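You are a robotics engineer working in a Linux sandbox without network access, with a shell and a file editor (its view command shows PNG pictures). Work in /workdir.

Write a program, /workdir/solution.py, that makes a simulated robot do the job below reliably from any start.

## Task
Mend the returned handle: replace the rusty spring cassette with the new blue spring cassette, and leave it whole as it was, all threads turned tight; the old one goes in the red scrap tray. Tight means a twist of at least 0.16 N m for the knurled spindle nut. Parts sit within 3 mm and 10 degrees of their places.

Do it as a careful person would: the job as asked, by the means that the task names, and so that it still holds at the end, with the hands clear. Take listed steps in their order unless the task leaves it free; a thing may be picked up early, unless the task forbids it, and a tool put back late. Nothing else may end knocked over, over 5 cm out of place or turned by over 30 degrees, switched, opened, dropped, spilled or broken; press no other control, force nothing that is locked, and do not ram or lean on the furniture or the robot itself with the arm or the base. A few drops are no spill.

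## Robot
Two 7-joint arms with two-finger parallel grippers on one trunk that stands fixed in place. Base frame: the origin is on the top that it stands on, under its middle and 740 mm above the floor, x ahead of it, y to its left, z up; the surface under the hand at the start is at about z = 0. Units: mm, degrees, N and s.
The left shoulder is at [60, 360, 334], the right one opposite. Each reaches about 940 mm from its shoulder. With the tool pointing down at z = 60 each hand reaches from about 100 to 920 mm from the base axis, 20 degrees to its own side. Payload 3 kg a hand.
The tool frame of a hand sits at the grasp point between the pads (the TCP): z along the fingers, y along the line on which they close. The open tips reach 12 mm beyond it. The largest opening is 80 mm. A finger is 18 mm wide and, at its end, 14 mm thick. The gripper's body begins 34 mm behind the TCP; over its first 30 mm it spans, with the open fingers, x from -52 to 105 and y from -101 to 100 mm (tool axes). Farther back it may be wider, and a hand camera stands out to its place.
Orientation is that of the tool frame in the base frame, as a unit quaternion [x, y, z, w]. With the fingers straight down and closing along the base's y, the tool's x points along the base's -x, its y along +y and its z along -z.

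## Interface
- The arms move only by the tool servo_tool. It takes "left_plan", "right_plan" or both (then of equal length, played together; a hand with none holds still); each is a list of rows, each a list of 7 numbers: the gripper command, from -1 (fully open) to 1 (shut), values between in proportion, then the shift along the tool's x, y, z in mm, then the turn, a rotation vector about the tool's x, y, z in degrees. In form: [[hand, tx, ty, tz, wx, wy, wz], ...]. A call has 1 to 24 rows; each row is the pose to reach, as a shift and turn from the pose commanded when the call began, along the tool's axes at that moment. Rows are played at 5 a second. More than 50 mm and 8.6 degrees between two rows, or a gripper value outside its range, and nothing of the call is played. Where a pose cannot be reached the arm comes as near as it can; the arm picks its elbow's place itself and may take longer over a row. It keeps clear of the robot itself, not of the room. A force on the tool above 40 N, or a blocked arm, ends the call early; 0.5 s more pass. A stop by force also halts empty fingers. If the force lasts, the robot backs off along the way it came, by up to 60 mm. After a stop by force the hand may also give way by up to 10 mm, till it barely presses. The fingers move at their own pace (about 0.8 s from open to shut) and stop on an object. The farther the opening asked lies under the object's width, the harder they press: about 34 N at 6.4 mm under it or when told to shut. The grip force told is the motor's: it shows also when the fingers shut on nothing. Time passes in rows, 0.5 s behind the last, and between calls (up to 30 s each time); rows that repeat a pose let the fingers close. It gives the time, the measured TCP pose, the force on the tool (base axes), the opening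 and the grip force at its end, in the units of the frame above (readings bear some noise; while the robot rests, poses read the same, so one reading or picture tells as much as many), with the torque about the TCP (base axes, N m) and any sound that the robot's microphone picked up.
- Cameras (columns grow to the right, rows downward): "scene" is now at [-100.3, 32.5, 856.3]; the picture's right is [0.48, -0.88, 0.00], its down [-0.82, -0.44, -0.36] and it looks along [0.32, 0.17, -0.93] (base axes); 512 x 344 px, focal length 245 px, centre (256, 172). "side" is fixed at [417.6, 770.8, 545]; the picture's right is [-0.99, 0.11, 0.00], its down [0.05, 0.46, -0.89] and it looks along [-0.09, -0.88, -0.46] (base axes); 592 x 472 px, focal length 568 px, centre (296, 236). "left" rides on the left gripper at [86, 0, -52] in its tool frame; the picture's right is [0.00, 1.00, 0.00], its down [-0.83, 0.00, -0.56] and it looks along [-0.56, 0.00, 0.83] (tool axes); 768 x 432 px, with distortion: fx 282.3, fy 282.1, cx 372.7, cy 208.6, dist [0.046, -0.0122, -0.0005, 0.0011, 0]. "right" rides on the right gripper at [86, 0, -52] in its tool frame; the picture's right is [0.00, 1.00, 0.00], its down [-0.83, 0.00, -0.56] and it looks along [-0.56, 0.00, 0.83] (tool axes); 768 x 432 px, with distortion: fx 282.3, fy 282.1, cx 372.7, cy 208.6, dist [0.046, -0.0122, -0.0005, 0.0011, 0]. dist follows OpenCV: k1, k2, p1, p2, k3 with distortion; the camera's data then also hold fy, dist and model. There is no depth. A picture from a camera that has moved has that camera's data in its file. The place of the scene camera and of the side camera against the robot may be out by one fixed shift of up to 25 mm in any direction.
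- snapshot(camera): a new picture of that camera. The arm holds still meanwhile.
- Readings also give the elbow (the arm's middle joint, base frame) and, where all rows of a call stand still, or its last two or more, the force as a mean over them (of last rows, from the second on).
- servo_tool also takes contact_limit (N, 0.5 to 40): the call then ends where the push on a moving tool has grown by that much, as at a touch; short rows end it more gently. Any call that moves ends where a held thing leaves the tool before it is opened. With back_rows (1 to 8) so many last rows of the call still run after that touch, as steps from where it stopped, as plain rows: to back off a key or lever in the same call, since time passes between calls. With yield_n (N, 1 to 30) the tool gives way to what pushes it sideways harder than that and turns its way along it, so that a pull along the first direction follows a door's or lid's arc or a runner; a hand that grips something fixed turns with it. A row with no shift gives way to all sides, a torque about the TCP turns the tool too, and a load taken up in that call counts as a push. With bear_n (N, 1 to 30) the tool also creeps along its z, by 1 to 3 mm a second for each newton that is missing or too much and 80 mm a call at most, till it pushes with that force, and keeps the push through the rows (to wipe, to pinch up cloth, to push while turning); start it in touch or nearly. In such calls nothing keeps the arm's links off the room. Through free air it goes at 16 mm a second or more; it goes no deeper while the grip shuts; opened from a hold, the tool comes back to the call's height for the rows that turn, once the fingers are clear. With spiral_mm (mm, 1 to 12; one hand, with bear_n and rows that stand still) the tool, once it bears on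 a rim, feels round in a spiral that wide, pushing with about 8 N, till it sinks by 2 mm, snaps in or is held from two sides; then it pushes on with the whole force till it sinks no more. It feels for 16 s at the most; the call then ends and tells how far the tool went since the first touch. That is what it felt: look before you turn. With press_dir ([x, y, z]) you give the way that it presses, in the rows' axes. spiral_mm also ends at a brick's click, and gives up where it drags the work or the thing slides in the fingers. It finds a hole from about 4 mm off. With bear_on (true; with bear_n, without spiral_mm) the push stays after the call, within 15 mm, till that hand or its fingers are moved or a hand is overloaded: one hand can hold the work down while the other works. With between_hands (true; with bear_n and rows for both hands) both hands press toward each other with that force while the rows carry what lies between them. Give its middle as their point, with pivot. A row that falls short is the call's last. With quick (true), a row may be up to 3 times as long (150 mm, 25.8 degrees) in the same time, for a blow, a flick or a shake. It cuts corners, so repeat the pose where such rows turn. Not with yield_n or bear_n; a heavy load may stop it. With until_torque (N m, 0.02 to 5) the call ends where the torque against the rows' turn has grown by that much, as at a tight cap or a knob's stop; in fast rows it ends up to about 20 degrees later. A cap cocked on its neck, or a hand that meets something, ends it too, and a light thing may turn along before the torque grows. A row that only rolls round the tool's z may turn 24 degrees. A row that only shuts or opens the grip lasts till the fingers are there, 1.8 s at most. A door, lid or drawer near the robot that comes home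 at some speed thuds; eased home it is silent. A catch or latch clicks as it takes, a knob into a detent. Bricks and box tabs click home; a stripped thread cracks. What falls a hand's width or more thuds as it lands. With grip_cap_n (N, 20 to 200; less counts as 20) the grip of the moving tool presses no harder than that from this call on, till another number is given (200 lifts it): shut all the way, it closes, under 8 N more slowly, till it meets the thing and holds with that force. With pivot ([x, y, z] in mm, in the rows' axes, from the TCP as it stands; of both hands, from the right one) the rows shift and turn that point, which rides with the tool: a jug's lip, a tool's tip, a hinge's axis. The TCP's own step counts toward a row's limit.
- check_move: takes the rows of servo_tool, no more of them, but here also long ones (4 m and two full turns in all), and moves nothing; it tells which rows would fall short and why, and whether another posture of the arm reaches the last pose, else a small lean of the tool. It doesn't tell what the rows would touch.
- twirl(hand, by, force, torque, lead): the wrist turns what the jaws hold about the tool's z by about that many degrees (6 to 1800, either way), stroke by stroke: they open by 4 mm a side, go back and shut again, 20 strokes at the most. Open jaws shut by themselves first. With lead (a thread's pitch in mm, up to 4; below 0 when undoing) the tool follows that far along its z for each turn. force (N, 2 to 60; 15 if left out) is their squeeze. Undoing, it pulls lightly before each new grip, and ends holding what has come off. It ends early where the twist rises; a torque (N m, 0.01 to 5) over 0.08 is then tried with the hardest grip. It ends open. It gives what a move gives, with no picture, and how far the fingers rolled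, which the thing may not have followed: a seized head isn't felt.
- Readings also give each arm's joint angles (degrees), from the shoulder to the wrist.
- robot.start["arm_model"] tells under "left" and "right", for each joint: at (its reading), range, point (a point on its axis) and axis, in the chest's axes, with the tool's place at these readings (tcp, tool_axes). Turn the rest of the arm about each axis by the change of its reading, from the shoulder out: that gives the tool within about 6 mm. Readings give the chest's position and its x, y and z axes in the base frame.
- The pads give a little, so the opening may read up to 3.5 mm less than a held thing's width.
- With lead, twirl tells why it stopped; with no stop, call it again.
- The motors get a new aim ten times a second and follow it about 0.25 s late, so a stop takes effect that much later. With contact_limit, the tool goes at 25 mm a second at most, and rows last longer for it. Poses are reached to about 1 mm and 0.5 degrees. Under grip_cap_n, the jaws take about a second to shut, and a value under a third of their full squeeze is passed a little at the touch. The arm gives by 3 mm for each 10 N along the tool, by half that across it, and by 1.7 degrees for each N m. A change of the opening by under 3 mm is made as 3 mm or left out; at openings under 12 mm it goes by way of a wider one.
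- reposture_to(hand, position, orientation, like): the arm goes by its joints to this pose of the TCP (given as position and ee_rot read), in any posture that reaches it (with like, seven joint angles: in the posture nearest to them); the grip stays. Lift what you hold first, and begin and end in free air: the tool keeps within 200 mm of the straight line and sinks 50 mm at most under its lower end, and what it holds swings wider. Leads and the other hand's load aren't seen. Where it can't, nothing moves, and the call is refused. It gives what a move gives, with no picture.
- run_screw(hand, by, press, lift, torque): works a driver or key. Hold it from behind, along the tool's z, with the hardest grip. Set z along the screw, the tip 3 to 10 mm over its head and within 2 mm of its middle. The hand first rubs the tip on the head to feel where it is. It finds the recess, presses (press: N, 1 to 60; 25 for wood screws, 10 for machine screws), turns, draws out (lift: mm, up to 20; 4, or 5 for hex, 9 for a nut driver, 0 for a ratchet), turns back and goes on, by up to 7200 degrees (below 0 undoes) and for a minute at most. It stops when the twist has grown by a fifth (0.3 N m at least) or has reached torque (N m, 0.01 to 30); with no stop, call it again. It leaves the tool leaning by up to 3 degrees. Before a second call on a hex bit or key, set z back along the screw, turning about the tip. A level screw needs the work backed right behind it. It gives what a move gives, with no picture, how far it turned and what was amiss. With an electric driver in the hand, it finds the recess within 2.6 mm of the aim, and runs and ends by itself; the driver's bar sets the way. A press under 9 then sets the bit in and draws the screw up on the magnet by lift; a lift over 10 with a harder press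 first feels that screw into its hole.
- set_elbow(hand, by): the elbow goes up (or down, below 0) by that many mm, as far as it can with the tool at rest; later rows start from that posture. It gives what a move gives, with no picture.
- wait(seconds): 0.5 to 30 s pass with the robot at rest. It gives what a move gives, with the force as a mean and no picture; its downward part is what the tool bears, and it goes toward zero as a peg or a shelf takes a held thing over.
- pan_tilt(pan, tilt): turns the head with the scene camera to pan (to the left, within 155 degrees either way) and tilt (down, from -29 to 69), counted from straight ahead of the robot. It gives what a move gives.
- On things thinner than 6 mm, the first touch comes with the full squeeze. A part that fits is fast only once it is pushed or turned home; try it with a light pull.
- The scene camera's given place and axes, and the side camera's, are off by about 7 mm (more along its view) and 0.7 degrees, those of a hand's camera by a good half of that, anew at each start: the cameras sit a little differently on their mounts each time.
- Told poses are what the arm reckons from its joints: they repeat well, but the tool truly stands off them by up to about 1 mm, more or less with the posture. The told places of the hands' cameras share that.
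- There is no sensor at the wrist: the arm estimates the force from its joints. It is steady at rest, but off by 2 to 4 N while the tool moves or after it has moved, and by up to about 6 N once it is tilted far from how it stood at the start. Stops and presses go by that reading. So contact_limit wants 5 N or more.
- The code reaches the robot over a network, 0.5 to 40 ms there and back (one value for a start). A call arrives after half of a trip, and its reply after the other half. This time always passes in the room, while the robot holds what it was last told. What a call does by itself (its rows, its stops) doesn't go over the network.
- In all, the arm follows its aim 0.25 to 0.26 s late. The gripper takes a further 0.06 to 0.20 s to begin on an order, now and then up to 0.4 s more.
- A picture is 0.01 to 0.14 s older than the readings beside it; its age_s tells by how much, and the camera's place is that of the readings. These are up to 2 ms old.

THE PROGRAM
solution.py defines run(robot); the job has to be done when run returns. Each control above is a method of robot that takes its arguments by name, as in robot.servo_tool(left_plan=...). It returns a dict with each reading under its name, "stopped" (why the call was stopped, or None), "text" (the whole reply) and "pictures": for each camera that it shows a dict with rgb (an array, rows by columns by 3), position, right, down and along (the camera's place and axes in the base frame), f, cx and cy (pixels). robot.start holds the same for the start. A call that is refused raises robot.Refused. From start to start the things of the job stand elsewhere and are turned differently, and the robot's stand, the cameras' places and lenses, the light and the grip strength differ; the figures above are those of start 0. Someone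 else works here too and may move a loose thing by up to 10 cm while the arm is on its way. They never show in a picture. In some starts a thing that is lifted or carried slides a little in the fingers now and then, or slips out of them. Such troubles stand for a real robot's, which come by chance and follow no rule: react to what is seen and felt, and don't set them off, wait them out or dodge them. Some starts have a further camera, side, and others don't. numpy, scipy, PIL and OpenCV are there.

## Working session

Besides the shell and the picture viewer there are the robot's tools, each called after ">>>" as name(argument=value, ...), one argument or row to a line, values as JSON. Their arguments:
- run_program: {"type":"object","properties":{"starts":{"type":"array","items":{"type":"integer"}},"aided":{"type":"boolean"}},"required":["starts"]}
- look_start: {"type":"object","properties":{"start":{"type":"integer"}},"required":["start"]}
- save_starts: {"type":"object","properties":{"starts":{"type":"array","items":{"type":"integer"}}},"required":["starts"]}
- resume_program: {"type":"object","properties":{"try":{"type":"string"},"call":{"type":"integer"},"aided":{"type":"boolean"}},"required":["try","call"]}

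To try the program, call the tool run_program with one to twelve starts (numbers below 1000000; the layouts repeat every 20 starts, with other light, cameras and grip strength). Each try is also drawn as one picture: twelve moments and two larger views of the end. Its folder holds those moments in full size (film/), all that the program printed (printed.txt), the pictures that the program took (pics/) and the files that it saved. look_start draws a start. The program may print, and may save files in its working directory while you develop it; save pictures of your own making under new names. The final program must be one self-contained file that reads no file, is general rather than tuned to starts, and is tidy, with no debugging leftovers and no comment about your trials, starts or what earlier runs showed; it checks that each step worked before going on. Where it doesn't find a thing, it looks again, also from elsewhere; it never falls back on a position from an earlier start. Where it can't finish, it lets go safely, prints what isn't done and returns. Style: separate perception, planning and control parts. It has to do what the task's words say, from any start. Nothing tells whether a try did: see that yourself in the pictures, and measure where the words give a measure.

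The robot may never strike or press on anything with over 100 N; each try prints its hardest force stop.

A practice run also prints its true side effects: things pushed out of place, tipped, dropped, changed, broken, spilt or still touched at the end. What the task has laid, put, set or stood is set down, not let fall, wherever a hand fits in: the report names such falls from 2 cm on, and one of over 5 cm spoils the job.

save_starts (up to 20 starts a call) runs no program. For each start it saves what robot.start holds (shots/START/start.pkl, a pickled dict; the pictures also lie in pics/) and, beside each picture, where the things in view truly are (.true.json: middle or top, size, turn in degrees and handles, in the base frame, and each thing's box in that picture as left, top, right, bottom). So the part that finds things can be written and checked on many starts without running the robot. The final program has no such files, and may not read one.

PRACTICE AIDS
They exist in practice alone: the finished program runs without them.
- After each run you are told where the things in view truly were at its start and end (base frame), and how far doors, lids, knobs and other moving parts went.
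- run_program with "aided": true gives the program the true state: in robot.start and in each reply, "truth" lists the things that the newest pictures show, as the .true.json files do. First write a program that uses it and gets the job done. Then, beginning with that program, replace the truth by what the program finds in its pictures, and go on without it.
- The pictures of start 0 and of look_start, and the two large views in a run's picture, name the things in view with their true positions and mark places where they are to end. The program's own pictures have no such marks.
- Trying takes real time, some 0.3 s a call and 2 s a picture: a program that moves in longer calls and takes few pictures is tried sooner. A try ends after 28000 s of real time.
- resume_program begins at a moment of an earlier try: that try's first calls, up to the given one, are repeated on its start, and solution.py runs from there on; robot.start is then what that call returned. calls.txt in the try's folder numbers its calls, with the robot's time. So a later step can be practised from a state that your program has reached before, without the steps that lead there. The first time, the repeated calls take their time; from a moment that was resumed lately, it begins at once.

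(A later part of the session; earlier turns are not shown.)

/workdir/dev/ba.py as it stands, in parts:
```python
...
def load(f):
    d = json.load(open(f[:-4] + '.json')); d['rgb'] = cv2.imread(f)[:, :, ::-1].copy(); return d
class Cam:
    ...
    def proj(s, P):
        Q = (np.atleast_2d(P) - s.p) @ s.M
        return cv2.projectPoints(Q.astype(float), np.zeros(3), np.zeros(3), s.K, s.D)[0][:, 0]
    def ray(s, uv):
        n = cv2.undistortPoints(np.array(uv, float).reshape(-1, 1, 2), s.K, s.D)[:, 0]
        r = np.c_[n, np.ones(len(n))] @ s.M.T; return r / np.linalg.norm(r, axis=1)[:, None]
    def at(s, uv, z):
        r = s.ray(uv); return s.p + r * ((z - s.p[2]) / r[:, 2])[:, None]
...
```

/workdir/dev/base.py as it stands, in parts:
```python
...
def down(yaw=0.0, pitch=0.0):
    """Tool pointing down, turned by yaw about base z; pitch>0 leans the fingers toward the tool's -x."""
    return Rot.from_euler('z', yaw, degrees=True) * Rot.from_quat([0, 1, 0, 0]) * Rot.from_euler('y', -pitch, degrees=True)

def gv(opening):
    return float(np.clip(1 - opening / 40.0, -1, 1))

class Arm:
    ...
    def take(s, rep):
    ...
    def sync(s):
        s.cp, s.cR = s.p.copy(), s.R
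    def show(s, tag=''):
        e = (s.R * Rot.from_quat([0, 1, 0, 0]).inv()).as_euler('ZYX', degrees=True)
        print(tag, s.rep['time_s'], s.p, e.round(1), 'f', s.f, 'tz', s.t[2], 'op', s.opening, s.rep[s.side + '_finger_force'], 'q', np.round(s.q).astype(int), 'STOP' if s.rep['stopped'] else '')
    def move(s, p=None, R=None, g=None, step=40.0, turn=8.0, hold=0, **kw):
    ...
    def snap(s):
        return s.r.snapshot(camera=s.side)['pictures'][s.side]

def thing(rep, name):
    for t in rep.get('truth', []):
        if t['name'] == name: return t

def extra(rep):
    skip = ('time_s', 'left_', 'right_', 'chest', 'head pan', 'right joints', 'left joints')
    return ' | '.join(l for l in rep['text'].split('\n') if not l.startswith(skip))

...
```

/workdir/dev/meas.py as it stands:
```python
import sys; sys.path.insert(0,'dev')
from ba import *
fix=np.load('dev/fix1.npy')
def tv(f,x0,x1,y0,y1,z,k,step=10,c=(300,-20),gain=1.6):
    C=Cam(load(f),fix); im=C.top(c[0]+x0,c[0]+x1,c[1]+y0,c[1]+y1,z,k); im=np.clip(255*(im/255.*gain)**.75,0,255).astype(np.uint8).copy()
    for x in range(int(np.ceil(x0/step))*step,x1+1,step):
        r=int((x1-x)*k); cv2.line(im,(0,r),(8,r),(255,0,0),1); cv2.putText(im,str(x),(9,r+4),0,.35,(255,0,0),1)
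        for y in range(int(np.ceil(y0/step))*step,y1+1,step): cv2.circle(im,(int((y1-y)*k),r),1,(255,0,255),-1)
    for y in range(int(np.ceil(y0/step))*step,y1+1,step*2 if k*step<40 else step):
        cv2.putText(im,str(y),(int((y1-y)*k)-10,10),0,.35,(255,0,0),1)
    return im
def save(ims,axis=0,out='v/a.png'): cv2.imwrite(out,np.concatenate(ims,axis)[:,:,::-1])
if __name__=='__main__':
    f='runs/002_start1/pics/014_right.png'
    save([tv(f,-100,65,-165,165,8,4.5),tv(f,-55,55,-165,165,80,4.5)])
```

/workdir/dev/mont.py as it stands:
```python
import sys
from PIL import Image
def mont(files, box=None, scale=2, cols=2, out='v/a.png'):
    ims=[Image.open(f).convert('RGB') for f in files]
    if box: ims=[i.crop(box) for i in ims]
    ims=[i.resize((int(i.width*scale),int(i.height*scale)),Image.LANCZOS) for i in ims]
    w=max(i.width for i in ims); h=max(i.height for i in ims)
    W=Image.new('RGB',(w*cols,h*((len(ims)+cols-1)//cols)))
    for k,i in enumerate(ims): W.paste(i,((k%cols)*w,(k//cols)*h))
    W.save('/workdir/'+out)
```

View /workdir/v/a.png

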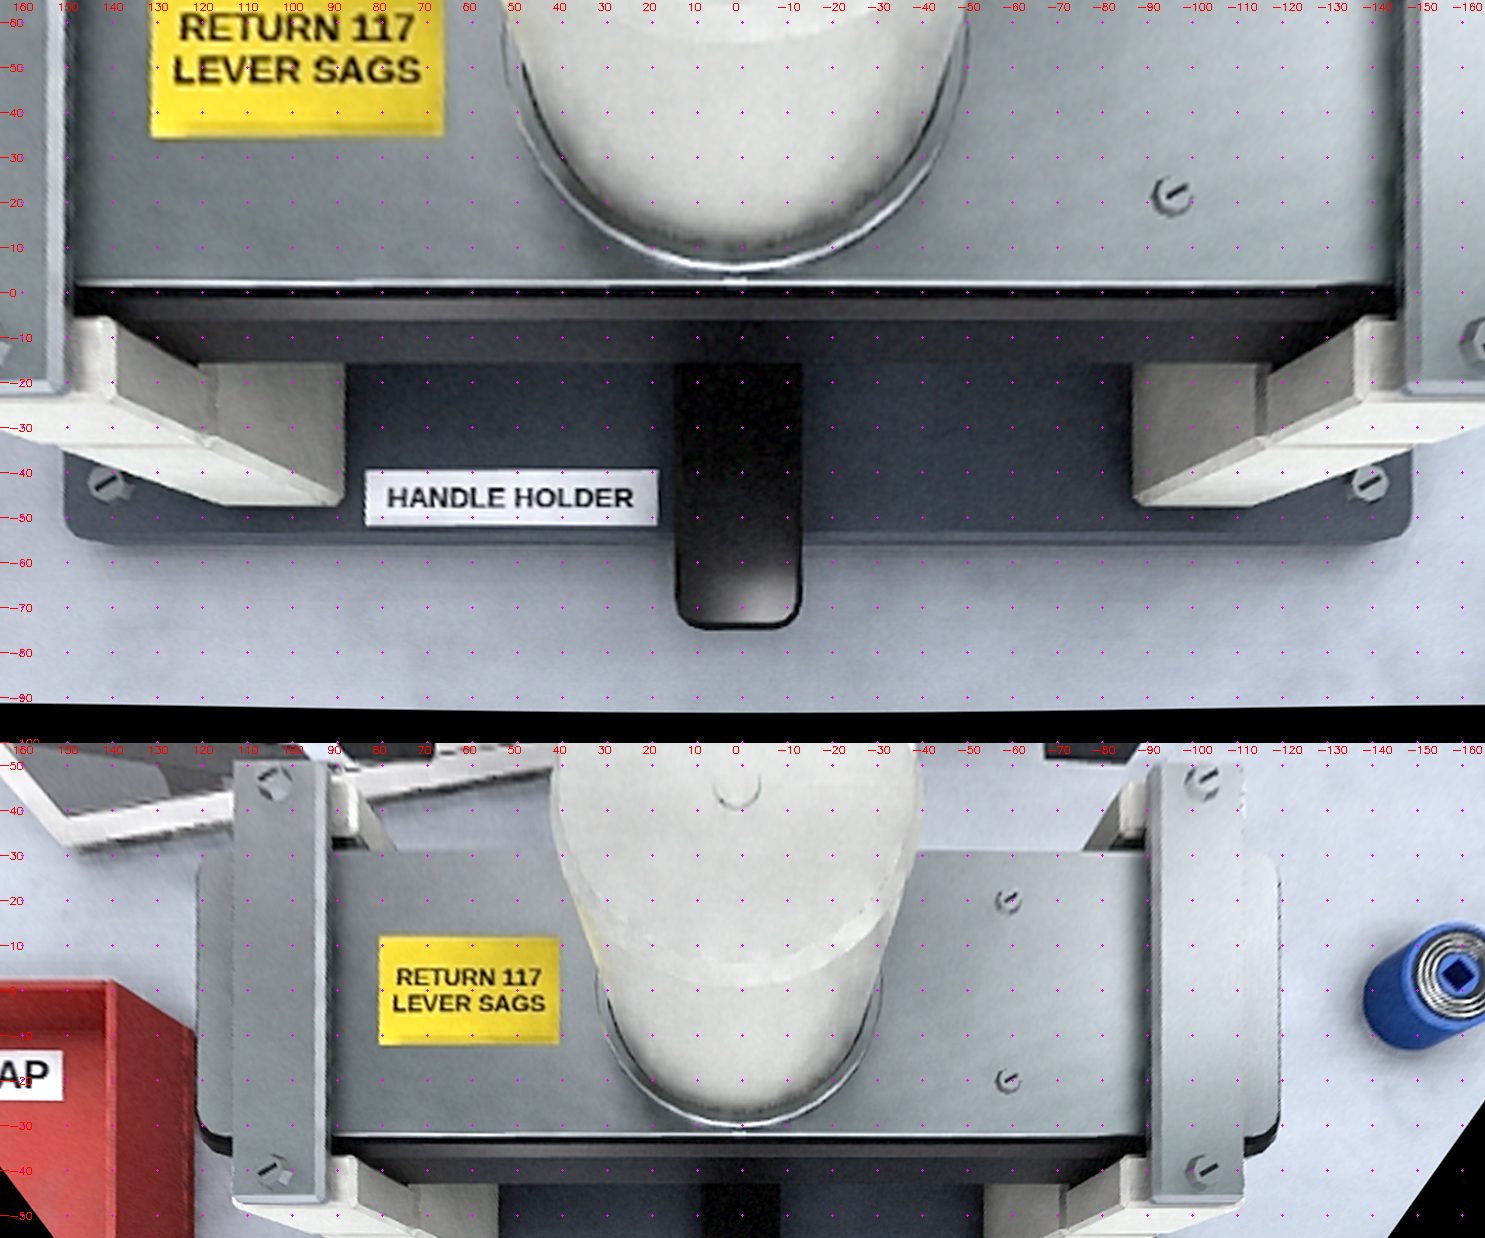

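```bash
cd /workdir; cat > dev/m2.py <<'EOF'
import sys; sys.path.insert(0,'dev')
from meas import *
a=tv('runs/002_start1/pics/022_right.png',-26,26,-26,26,13,10,5,c=(358,-275))
b=tv('runs/006_start1/pics/087_right.png',-26,26,-26,26,89,10,5,c=(300,-78))
c=tv('runs/004_start1/pics/021_right.png',-26,26,-26,26,114,10,5)
d=tv('runs/006_start1/pics/094_right.png',-26,26,-36,16,80,10,5)
e=tv('runs/006_start1/pics/064_right.png',-26,26,-26,26,102,10,5)
f=tv('runs/006_start1/pics/083_right.png',-26,26,-26,26,100,10,5)
save([np.concatenate([a,b,c],1),np.concatenate([d,e,f],1)])
EOF
python3 dev/m2.py
```

```text
(no output)
```

View /workdir/v/a.png

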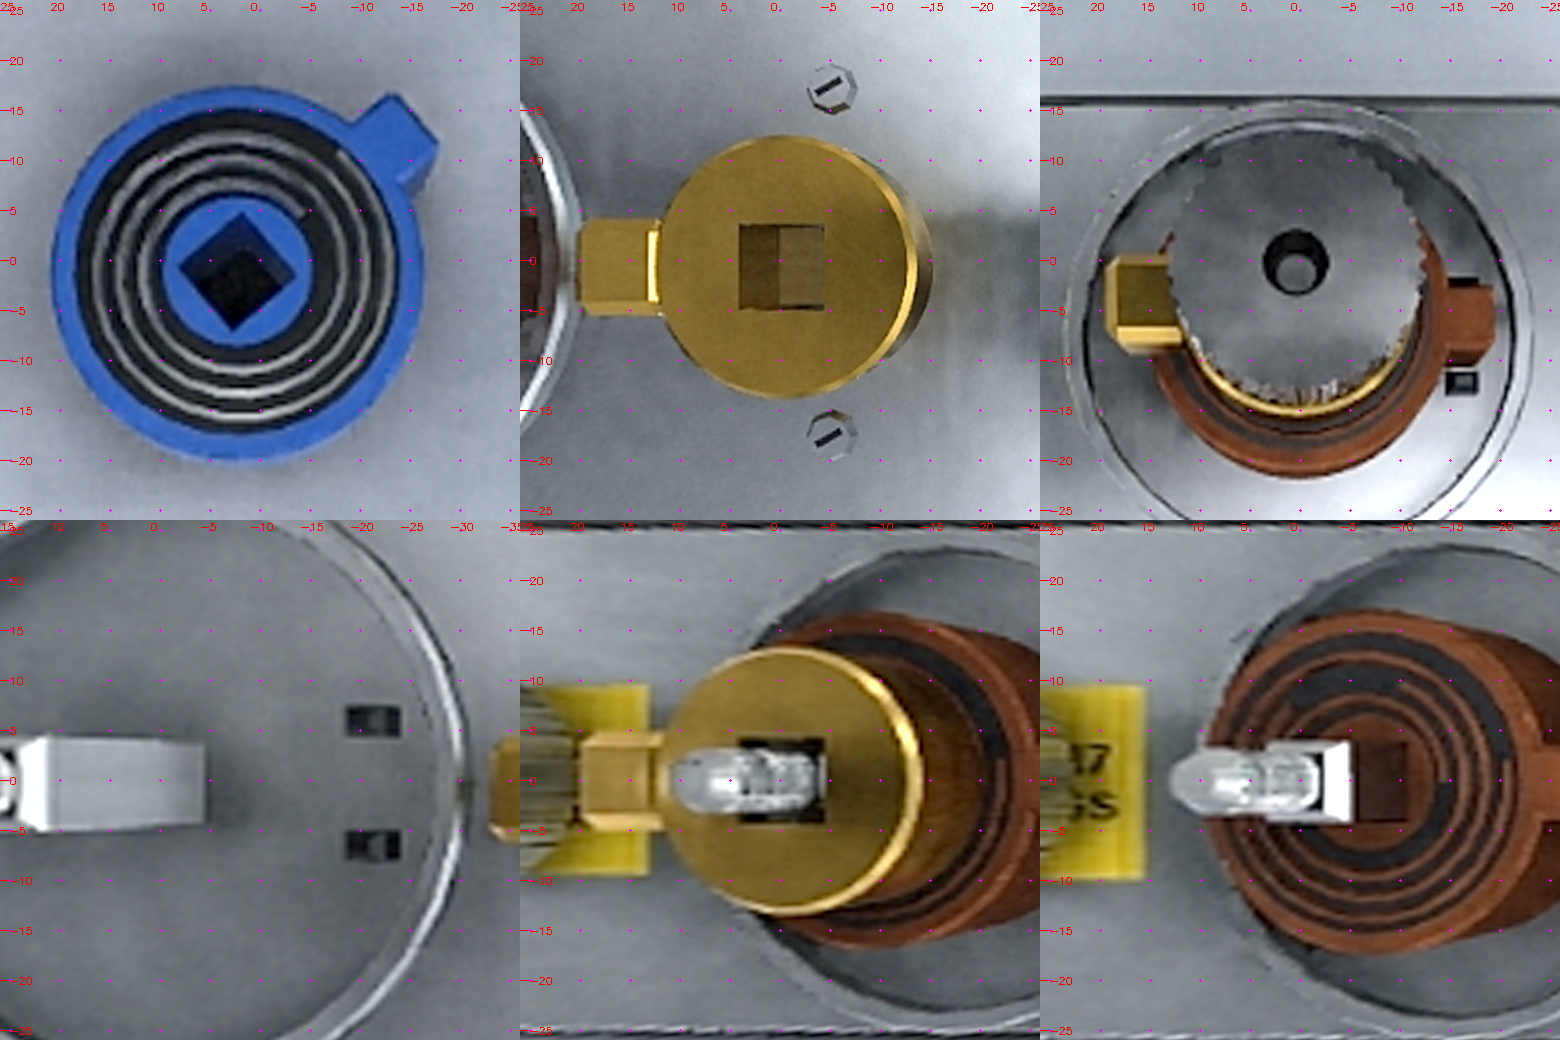

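```bash
cd /workdir; cat > dev/kin.py <<'EOF'
class Chain:
    def __init__(s, model, chest):
        s.at = np.array(model['at']); s.lim = np.array(model['range'])
        s.pt = np.array(model['point']) + chest; s.ax = np.array(model['axis']); s.ax /= np.linalg.norm(s.ax, axis=1)[:, None]
        s.tcp = np.array(model['tcp']) + chest; s.tR = Rot.from_matrix(np.array(model['tool_axes']).T).as_matrix()
    def fk(s, q):
        q = np.atleast_2d(q); n = len(q); R = np.tile(np.eye(3), (n, 1, 1)); t = np.zeros((n, 3)); P = []; A = []
        for j in range(7):
            P.append(R @ s.pt[j] + t); A.append(R @ s.ax[j])
            J = Rot.from_rotvec(np.outer(q[:, j] - s.at[j], s.ax[j]), degrees=True).as_matrix()
            t = t + np.einsum('nij,nj->ni', R, s.pt[j] - J @ s.pt[j]); R = R @ J
        return R @ s.tcp + t, R @ s.tR, np.stack(P, 1), np.stack(A, 1)
    def ik(s, p, R, q, it=40):
        q = np.atleast_2d(q).astype(float).copy()
        for i in range(it):
            x, M, P, A = s.fk(q)
            e = np.c_[(p - x) / 300, Rot.from_matrix(R @ M.transpose(0, 2, 1)).as_rotvec()]
            J = np.concatenate([np.cross(A, x[:, None] - P) / 300, A], 2)
            d = np.einsum('nij,nj->ni', J, np.linalg.solve(J.transpose(0, 2, 1) @ J + 1e-3 * np.eye(6), e[..., None])[..., 0])
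            d *= np.minimum(1, .4 / (abs(d).max(1, keepdims=True) + 1e-9))
            q = np.clip(q + np.degrees(d), s.lim[:, 0] + 3, s.lim[:, 1] - 3)
        return q, np.linalg.norm(e, axis=1) * 300
EOF
cat > dev/e10.py <<'EOF'
def run(robot):
    A = Arm(robot, 'right'); L = Arm(robot, 'left')
    K = {s: Chain(robot.start['arm_model'][s], np.array(robot.start['chest position'])) for s in ('left', 'right')}
    def rp(A, p, R, seed):
        q, e = K[A.side].ik(np.array(p, float), R.as_matrix(), seed)
        t0 = A.rep['time_s']
        try:
            r = A.take(robot.reposture_to(hand=A.side, position=list(map(float, p)), orientation=R.as_quat().tolist(), like=q[0].tolist())); A.sync()
            print('like', q[0].round(), e.round(1), extra(r)); A.show(); print('    fk err', (K[A.side].fk(A.q)[0][0] - A.p).round(1))
        except robot.Refused as ex: print('refused', q[0].round(), e, ex)
    rp(L, [300, 660, 400], down(50), [-50, -25, 0, 140, 0, 60, 0])
    rp(A, [330, -60, 340], down(0, -34), A.q); A.snap(); robot.snapshot(camera='scene')
    rp(A, [250, -60, 340], down(180, 0), A.q); A.snap()
    A.move([250, -60, 200]); A.show(); A.snap()
    A.move([230, -160, 200], down(140)); A.show(); A.snap()
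    A.move([230, -160, 340]); A.show()
    rp(A, [100, -130, 340], down(90, 0), [90, -30, 0, 160, 0, 50, 0]); robot.snapshot(camera='side')
    for tgt in ([37, -111, 15], [23, -157, 15], [184, -262, 15]):
        d = A.cR.inv().apply(np.array(tgt) - A.cp)
        r = robot.check_move(right_plan=[[-1, *map(float, d), 0, 0, 0]]); print({k: v for k, v in r.items() if k != 'truth'})
    rp(A, [100, -130, 200], down(90, 0), [120, -10, -40, 160, 0, 50, 0])
    rp(A, [100, -130, 150], down(90, 0), A.q)
    rp(A, [100, -130, 140], down(90, 0), A.q)
    rp(A, [100, -130, 140], down(90, 0), [60, -10, 20, 160, 0, 50, 0])
    rp(A, [100, -130, 100], down(90, 0), A.q);  robot.snapshot(camera='side')
EOF
cat dev/base.py dev/kin.py dev/e10.py > solution.py
```

```text
(no output)
```

>>> run_program(
  starts=[1],
)

```text
start 1: the program ran to its end; ended at 28 s after 22 calls; force stops 0; side effects: none; picture: runs/012_start1/film.png
truly, at the start (base frame, mm): blue spring cassette middle [358.0, -275.0, 7.0], turned -49.0 degrees; dust cup middle [300.0, -20.0, 100.0], turned -90.0 degrees; red scrap tray top [290.0, 260.0, 4.0], turned -90.0 degrees; returns carton middle [620.0, 410.0, 65.0], turned -88.0 degrees; handle leaflet middle [539.0, 37.0, 133.0], turned -80.0 degrees; foam block middle [870.0, 340.0, 130.0]; test bin middle [620.0, -500.0, 38.0], turned -93.0 degrees; red scrap tray middle [290.0, 260.0, 13.0], turned -90.0 degrees
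truly, at the end (base frame, mm): blue spring cassette middle [358.0, -275.0, 7.0], turned -49.0 degrees; dust cup middle [300.0, -20.0, 100.0], turned -90.0 degrees; red scrap tray top [290.0, 260.0, 4.0], turned -90.0 degrees; red scrap tray middle [290.0, 260.0, 13.0], turned -90.0 degrees
op 80.2 0.1 q [ 83 -64  -3 166  -3  78  -7] 
    fk err [-0.1  0.2  0.2]
{'stopped': None, 'text': 'right hand would fall short: row 1 (row 1: joint 2, 4 at its end (1 is at the shoulder); short by 200.0 mm and 0.0 degrees; another posture of the arm reaches the last pose)', 'right hand would fall short': 'row 1 (row 1: joint 2, 4 at its end (1 is at the shoulder); short by 200.0 mm and 0.0 degrees; another posture of the arm reaches the last pose)', 'pictures': {}}
{'stopped': None, 'text': 'right hand would fall short: row 1 (row 1: joint 2, 4 at its end (1 is at the shoulder); short by 234.0 mm and 0.0 degrees; no clear posture reaches the last pose from here; it does with the tool turned by [-11.0, -11.0, 0.0] degrees about the base axes)', 'right hand would fall short': 'row 1 (row 1: joint 2, 4 at its end (1 is at the shoulder); short by 234.0 mm and 0.0 degrees; no clear posture reaches the last pose from here; it does with the tool turned by [-11.0, -11.0, 0.0] degrees about the base axes)', 'pictures': {}}
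{'stopped': None, 'text': 'right hand would fall short: row 1 (row 1: joint 2, 4 at its end (1 is at the shoulder); short by 277.0 mm and 0.0 degrees; no clear posture reaches the last pose from here; it does with the tool turned by [-30.0, 0.0, 0.0] degrees about the base axes)', 'right hand would fall short': 'row 1 (row 1: joint 2, 4 at its end (1 is at the shoulder); short by 277.0 mm and 0.0 degrees; no clear posture reaches the last pose from here; it does with the tool turned by [-30.0, 0.0, 0.0] degrees about the base axes)', 'pictures': {}}
refused [108. -66. -43. 171. -44.  65.  19.] [109.19703627] it found no way there; nothing moved
like [ 84. -56. -11. 171. -13.  47.  -3.] [211.9] 
 24.7 [ 100.  -130.1  149.9] [90.  -0.2 -0.1] f [1.5 0.7 0.4] tz -0.09 op 80.2 0.0 q [ -23   13  112  156  156  -30 -160] 
    fk err [ 0.3  0.5 -0.1]
like [ -17.   10.  104.  156.  158.  -28. -163.] [0.] 
 25.6 [ 100.1 -129.9  140.2] [90.  -0.2 -0.1] f [ 0.6 -0.6  1.3] tz 0.11 op 80.2 0.1 q [ -14   14  104  157  151  -30 -154] 
    fk err [0.3 0.5 0.2]
like [ 66. -51.  33. 171.  37.  45. -29.] [192.8] 
 26.5 [ 100.2 -130.2  140.1] [90.  -0.2 -0.2] f [ 1.  -1.   1.2] tz 0.01 op 80.2 0.0 q [ -12   17  104  158  146  -31 -147] 
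    fk err [-0.4  0.8  0.2]
like [  15.   14.   76.  158.  142.  -23. -143.] [0.] 
 27.9 [  99.8 -130.    99.9] [90.   0.  -0.2] f [1.5 0.7 0.8] tz 0.14 op 80.2 0.0 q [  13   16   80  159  138  -24 -138] 
    fk err [-0.   0.3  0.1]
```

```bash
cd /workdir; head -12 runs/012_start1/printed.txt | cut -c1-250; ls runs/012_start1/pics | grep png | tr '\n' ' '
```

```text
like [-50. -31.  -1. 139.  -0.  72.  -1.] [0.] 
 2.5 [299.6 660.2 400.2] [50.1 -0.2  0.1] f [ 0.3  0.4 -0.5] tz 0.12 op 80.2 0.1 q [-49 -32  -2 140  -1  72   0] 
    fk err [0.1 0.1 0.5]
like [ 17.  -9.  20. 126.  22.  91.  31.] [0.] 
 4.1 [330.2 -59.2 339.9] [-0.1 33.9 -0. ] f [ 1.2 -0.1 -0.6] tz -0.29 op 80.2 0.2 q [ 18  -9  19 126  22  91  31] 
    fk err [ 0.3  0.  -0.2]
like [-40. -96.  49. 148.  75. 124. 116.] [322.6] 
 9.0 [249.7 -60.  339.9] [-179.9   -0.     0.1] f [ 0.2  2.4 -0.6] tz 0.07 op 80.2 0.1 q [-39  86 124 144 -59 106 -69] 
    fk err [-0.6  0.1 -0.1]
 10.3 [249.8 -60.  199.8] [-179.9   -0.1    0.2] f [0.1 2.  0.8] tz 0.23 op 80.2 0.0 q [-47  82 103 155 -74  88 -71] 
 12.7 [ 230.3 -160.   200.1] [139.9  -0.2  -0.3] f [ 0.7 -0.3 -0.5] tz -0.04 op 80.2 0.1 q [-86  64 122 174 -56  67 -52] 
 14.0 [ 230.  -159.6  340. ] [140.   -0.2  -0.3] f [ 0.5 -0.1 -2.5] tz -0.04 op 80.2 0.2 q [-81  73 142 160 -36  88 -53] 
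000_left.png 000_right.png 000_scene.png 000_side.png 003_right.png 004_scene.png 006_right.png 009_right.png 011_right.png 015_side.png 025_side.png 
```

```bash
cd /workdir; python3 -c "
import sys; sys.path.insert(0,'dev')
from mont import *
d='runs/012_start1/pics/'
mont([d+f for f in ('003_right.png','009_right.png','011_right.png','025_side.png')],None,1,2)
"
```

```text
(no output)
```

View /workdir/v/a.png

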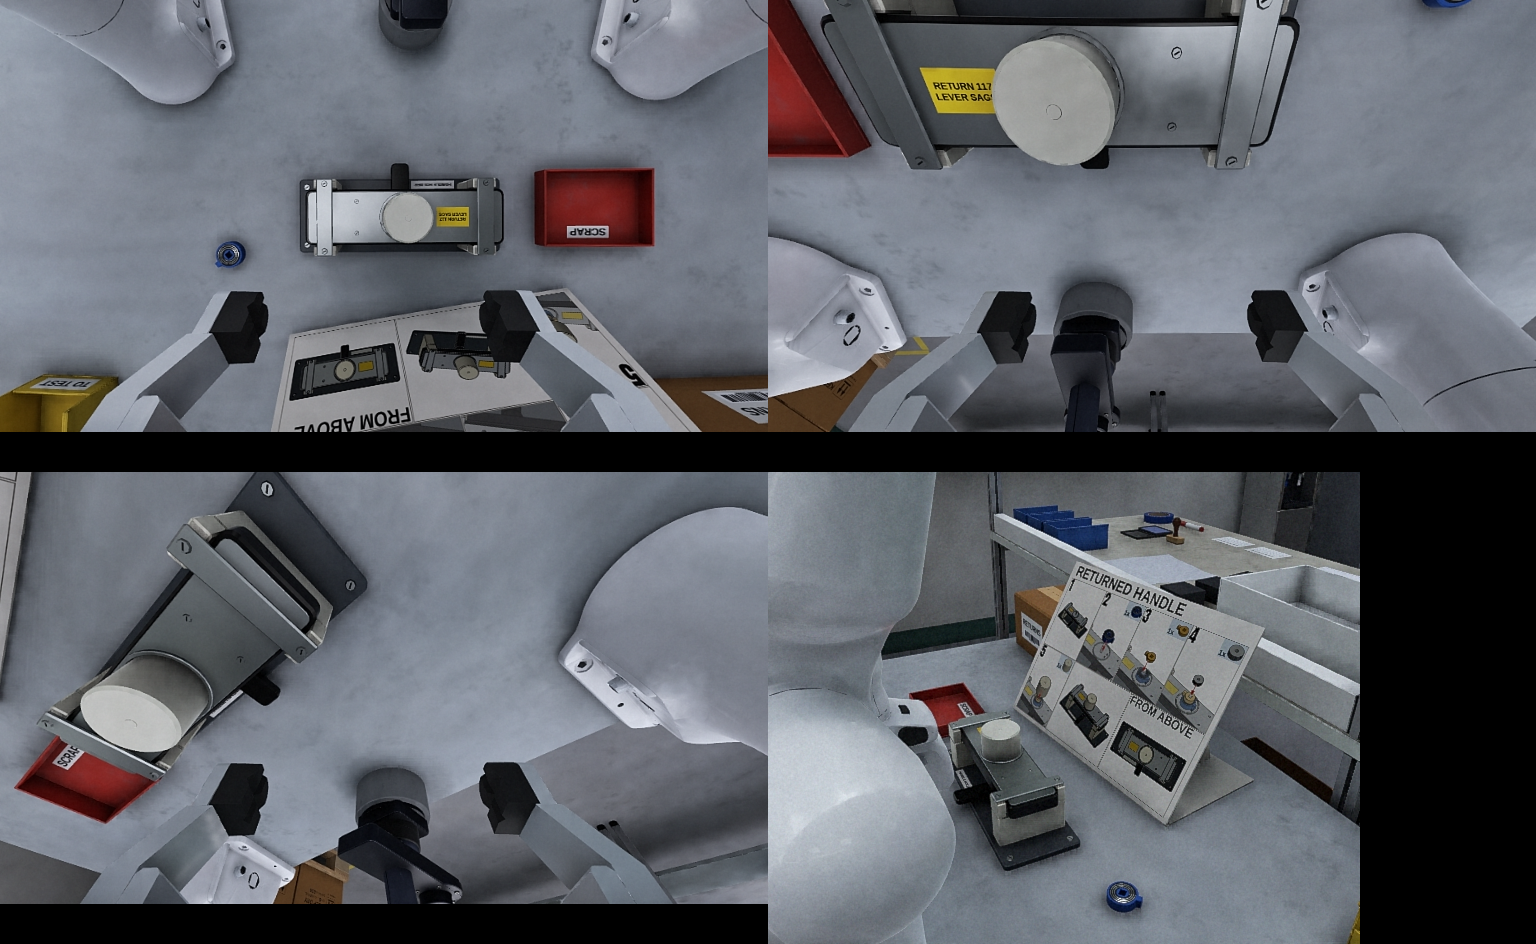

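```bash
cd /workdir; cat > dev/m3.py <<'EOF'
import sys; sys.path.insert(0,'dev')
from meas import *
d='runs/012_start1/pics/'
C={k:Cam(load(d+k+'_right.png'),fix) for k in ('003','009','011')}
def tri(obs):
    A=np.zeros((3,3));b=np.zeros(3)
    for k,uv in obs:
        r=C[k].ray([uv])[0];M=np.eye(3)-np.outer(r,r);A+=M;b+=M@C[k].p
    return np.linalg.solve(A,b).round()
print('plate corners', tri([('009',(1057-768,335)),('011',(338,845-472))]), tri([('009',(1109-768,335)),('011',(366,826-472))]),tri([('009',(1109-768,335)),('003',(403,28))]))
print('base foot', C['003'].at([(172,104),(115,75),(233,62),(215,5),(593,62),(655,99),(715,70),(412,51),(380,20),(441,20)],0).round())
print('base foot2', C['009'].at([(905-768,340),(875-768,280),(1300-768,280),(1100-768,283),(1000-768,334)],0).round())
# leaflet
c=np.array([539,37,0.]); a=np.radians(10); ex=np.array([np.cos(a),np.sin(a),0]); ey=np.array([-np.sin(a),np.cos(a),0])
for f,k in (('runs/002_start1/pics/008_right.png',0),):
    K=Cam(load(f),fix)
    P0=c-96*ex+[0,0,2]; up=(191*ex+[0,0,263]); L=np.linalg.norm(up); up/=L; print(L)
    V,U=np.meshgrid(np.arange(340,-20,-.5),np.arange(230,-230,-.5),indexing='ij')
    uv=K.proj((P0+U[...,None]*ey+V[...,None]*up).reshape(-1,3)).reshape(*U.shape,2).astype(np.float32)
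    im=cv2.remap(K.rgb,uv[...,0],uv[...,1],cv2.INTER_CUBIC).copy()
    for v in range(0,341,20):
        cv2.putText(im,str(v),(0,int((340-v)*2)+4),0,.4,(255,0,0))
        for u in range(-220,221,20): cv2.circle(im,(int((230-u)*2),int((340-v)*2)),1,(255,0,255),-1)
    for u in range(-220,221,20): cv2.putText(im,str(u),(int((230-u)*2)-12,12),0,.35,(255,0,0))
    save([im])
EOF
python3 dev/m3.py
```

```text
plate corners [74. 23. 93.] [ 87. -30.  99.] [ 71. -25.  88.]
base foot [[ 130. -359.    0.]
 [  87. -441.   -0.]
 [  66. -268.    0.]
 [ -17. -293.    0.]
 [  72.  271.    0.]
 [ 129.  361.    0.]
 [  88.  447.    0.]
 [  50.    2.    0.]
 [   4.  -46.    0.]
 [   5.   46.    0.]]
base foot2 [[ -71.  294.    0.]
 [  59.  272.    0.]
 [  52. -268.    0.]
 [  47.   -8.   -0.]
 [ -61.  151.    0.]]
325.0384592629002
```

View /workdir/v/a.png

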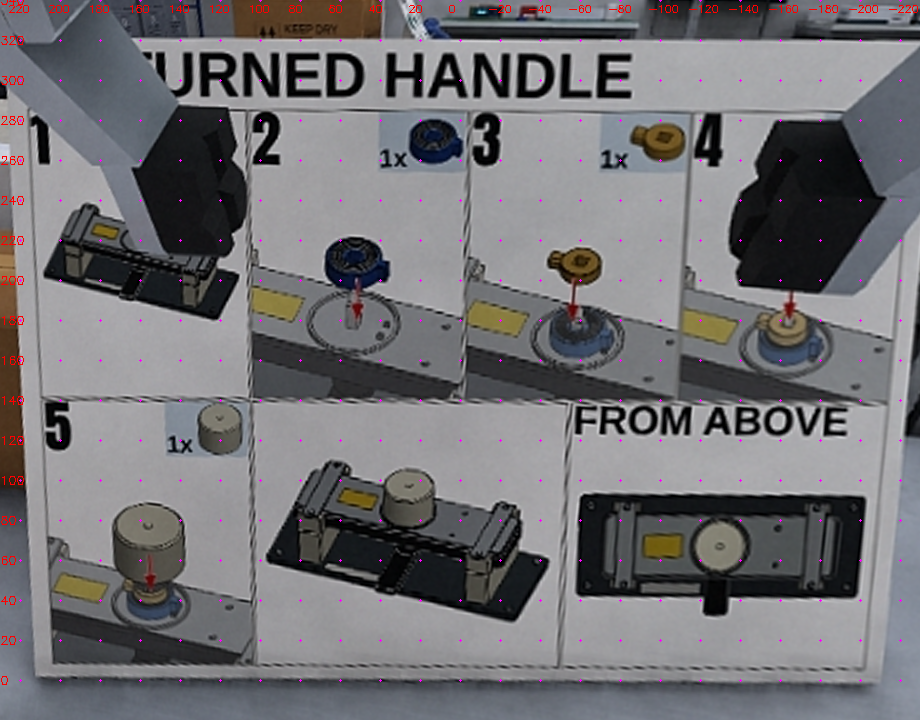

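```bash
cd /workdir; cat > dev/m4.py <<'EOF'
import sys; sys.path.insert(0,'dev')
from meas import *
Ks=[Cam(load(f),fix) for f in ('runs/002_start1/pics/008_right.png','runs/002_start1/pics/012_right.png','runs/012_start1/pics/003_right.png','runs/002_start1/pics/003_right.png')]
c=np.array([539,37,0.]); a=np.radians(10); ex=np.array([np.cos(a),np.sin(a),0]); ey=np.array([-np.sin(a),np.cos(a),0])
def rect(K,d,t,s=1):
    P0=c-d*ex; up=np.sin(np.radians(t))*ex+[0,0,np.cos(np.radians(t))]
    V,U=np.meshgrid(np.arange(340,-20,-s),np.arange(230,-230,-s),indexing='ij')
    uv=K.proj((P0+U[...,None]*ey+V[...,None]*up).reshape(-1,3)).reshape(*U.shape,2).astype(np.float32)
    return cv2.remap(K.rgb,uv[...,0],uv[...,1],cv2.INTER_CUBIC).copy()
best=[]
for d in range(90,104,2):
    for t in range(26,40):
        A=[rect(K,d,t,2).mean(2)[20:168,20:210] for K in Ks[:2]]; A=[x-cv2.GaussianBlur(x,(0,0),4) for x in A]
        best.append((np.corrcoef(A[0].ravel(),A[1].ravel())[0,1],d,t))
best.sort(reverse=True); print(best[:4]); _,d,t=best[0]
im=rect(Ks[0],d,t,.5)
for v in range(0,341,20):
    cv2.putText(im,str(v),(0,int((340-v)*2)+4),0,.4,(255,0,0))
    for u in range(-220,221,20): cv2.circle(im,(int((230-u)*2),int((340-v)*2)),1,(255,0,255),-1)
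for u in range(-220,221,20): cv2.putText(im,str(u),(int((230-u)*2)-12,12),0,.35,(255,0,0))
save([im])
EOF
python3 dev/m4.py
```

```text
[(np.float64(0.5084583766641818), 98, 31), (np.float64(0.5056702225985954), 100, 32), (np.float64(0.5056457970694139), 102, 32), (np.float64(0.5031305075316956), 102, 33)]
```

View /workdir/v/a.png

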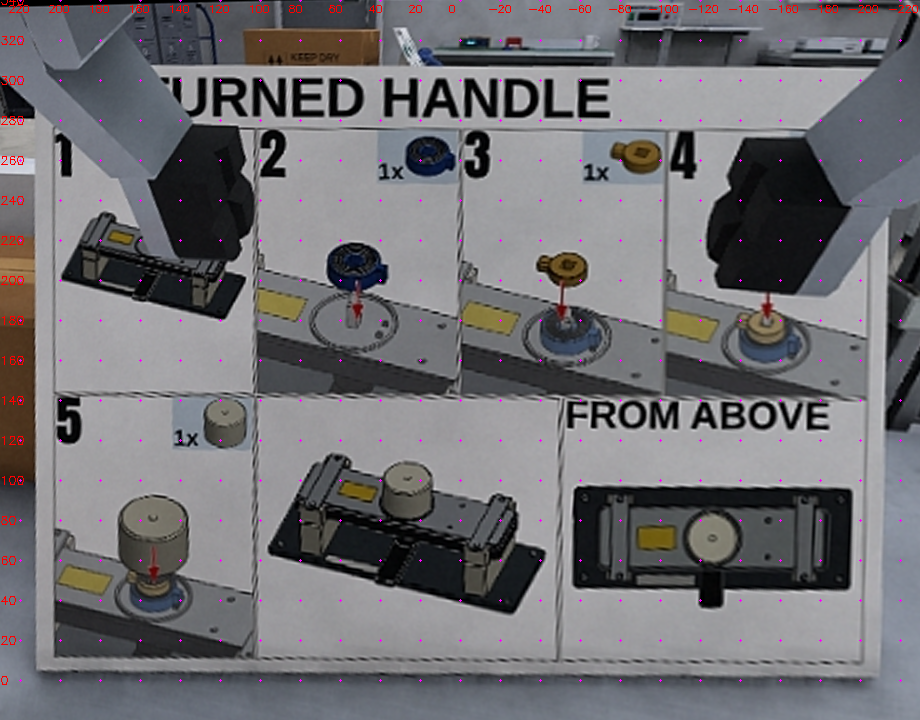

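```bash
cd /workdir; cat > dev/e11.py <<'EOF'
def yaw(A): return (A.R * Rot.from_quat([0, 1, 0, 0]).inv()).as_euler('ZYX', degrees=True)[0]
def run(robot):
    A = Arm(robot, 'right'); A.show(); A.g = 1
    def call(rows, **kw):
        r = A.take(robot.servo_tool(right_plan=[[float(v) for v in q] for q in rows], **kw)); A.sync(); return r
    def nut(): return thing(robot.snapshot(camera='right'), 'knurled spindle nut')['yaw']
    o = gv(34)
    for cap, g, step in [(200, o, 5)]*3 + [(20, 1, 5)]*3 + [(28, 1, 5)]*3 + [(200, 1, 5)]*4 + [(200, 1, 1)]*2 + [(200, 1, 15)]*3:
        call([[g,0,0,0,0,0,0]]*6, grip_cap_n=cap)
        n = 8 if step < 10 else 3
        call([[g,0,0,0,0,0,step*k] for k in range(1, n+1)] + [[g,0,0,0,0,0,step*n]]*3); a = A.t[2]; F = A.rep['right_finger_force']; y0 = yaw(A)
        call([[g,0,0,0,0,0,0]]*4); a2 = A.t[2]
        call([[o,0,0,0,0,0,0]]*6); b = A.t[2]
        print(cap, step, F, a, a2, b, 'twist', round(a - b, 2), round(yaw(A) - y0, 2), nut(), extra(A.rep))
        call([[o,0,0,0,0,0,-step*n*k/3] for k in (1,2,3)])
EOF
cat dev/base.py dev/e11.py > solution.py
```

```text
(no output)
```

>>> resume_program(
  try="008_start1",
  call=124,
  aided=true,
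)

```text
start 1: the program ran to its end; ended at 649 s after 108 calls; force stops 0; side effects: none; picture: runs/013_start1/film.png
truly, at the start (base frame, mm): blue spring cassette middle [358.0, -275.0, 7.0], turned -49.0 degrees; dust cup middle [300.0, -20.0, 100.0], turned -90.0 degrees; red scrap tray top [290.0, 260.0, 4.0], turned -90.0 degrees; returns carton middle [620.0, 410.0, 65.0], turned -88.0 degrees; handle leaflet middle [539.0, 37.0, 133.0], turned -80.0 degrees; foam block middle [870.0, 340.0, 130.0]; test bin middle [620.0, -500.0, 38.0], turned -93.0 degrees; red scrap tray middle [290.0, 260.0, 13.0], turned -90.0 degrees
truly, at the end (base frame, mm): blue spring cassette middle [358.0, -275.0, 7.0], turned -49.0 degrees; stop cam middle [300.0, -16.0, 98.0], turned -92.0 degrees; knurled spindle nut middle [300.0, -20.0, 108.0], turned 169.0 degrees; dust cup middle [170.0, 70.0, 20.0], turned -90.0 degrees; rusty spring cassette middle [300.0, -23.0, 87.0], turned -90.0 degrees; red scrap tray top [290.0, 260.0, 4.0], turned -90.0 degrees; handle leaflet middle [539.0, 37.0, 133.0], turned -80.0 degrees; red scrap tray middle [290.0, 260.0, 13.0], turned -90.0 degrees; returns carton middle [620.0, 410.0, 65.0], turned -88.0 degrees; foam block middle [870.0, 340.0, 130.0]
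 487.9 [300.3 -19.6 114.7] [105.3  -0.4   0.8] f [ 1.7  1.1 -0.7] tz -0.09 op 38.8 0.2 q [ 22   5  32 153  -4  24 -48] 
200 5 0.2 -0.17 -0.17 -0.17 twist 0.0 0.0 -177.0 
200 5 0.1 0.04 0.03 0.03 twist 0.01 0.0 -177.0 
200 5 0.0 0.0 0.0 0.0 twist 0.0 0.0 -177.0 
20 5 19.6 0.2 0.11 0.09 twist 0.11 0.0 -178.0 
20 5 20.3 0.14 0.11 0.12 twist 0.02 0.0 -178.0 
20 5 21.3 0.15 0.17 0.08 twist 0.07 -0.0 -179.0 
28 5 24.9 0.05 0.1 -0.04 twist 0.09 -0.1 -180.0 
28 5 25.4 0.08 -0.01 -0.06 twist 0.14 0.0 -180.0 
28 5 25.1 0.2 0.18 0.04 twist 0.16 -0.51 180.0 
200 5 39.4 0.15 0.07 -0.04 twist 0.19 -0.06 171.0 
200 5 40.1 0.09 0.14 -0.03 twist 0.12 -0.41 171.0 
200 5 40.0 -0.01 0.11 -0.08 twist 0.07 -0.16 171.0 
200 5 39.6 0.08 0.17 0.01 twist 0.07 -0.06 171.0 
200 1 40.1 0.15 0.12 0.06 twist 0.09 0.0 170.0 
200 1 40.0 0.26 0.26 0.19 twist 0.07 -0.09 170.0 
200 15 39.8 -0.02 -0.1 -0.27 twist 0.25 -0.77 170.0 
200 15 39.8 0.16 0.0 -0.17 twist 0.33 -0.67 170.0 
200 15 40.5 0.03 0.03 -0.07 twist 0.1 -0.57 169.0
```

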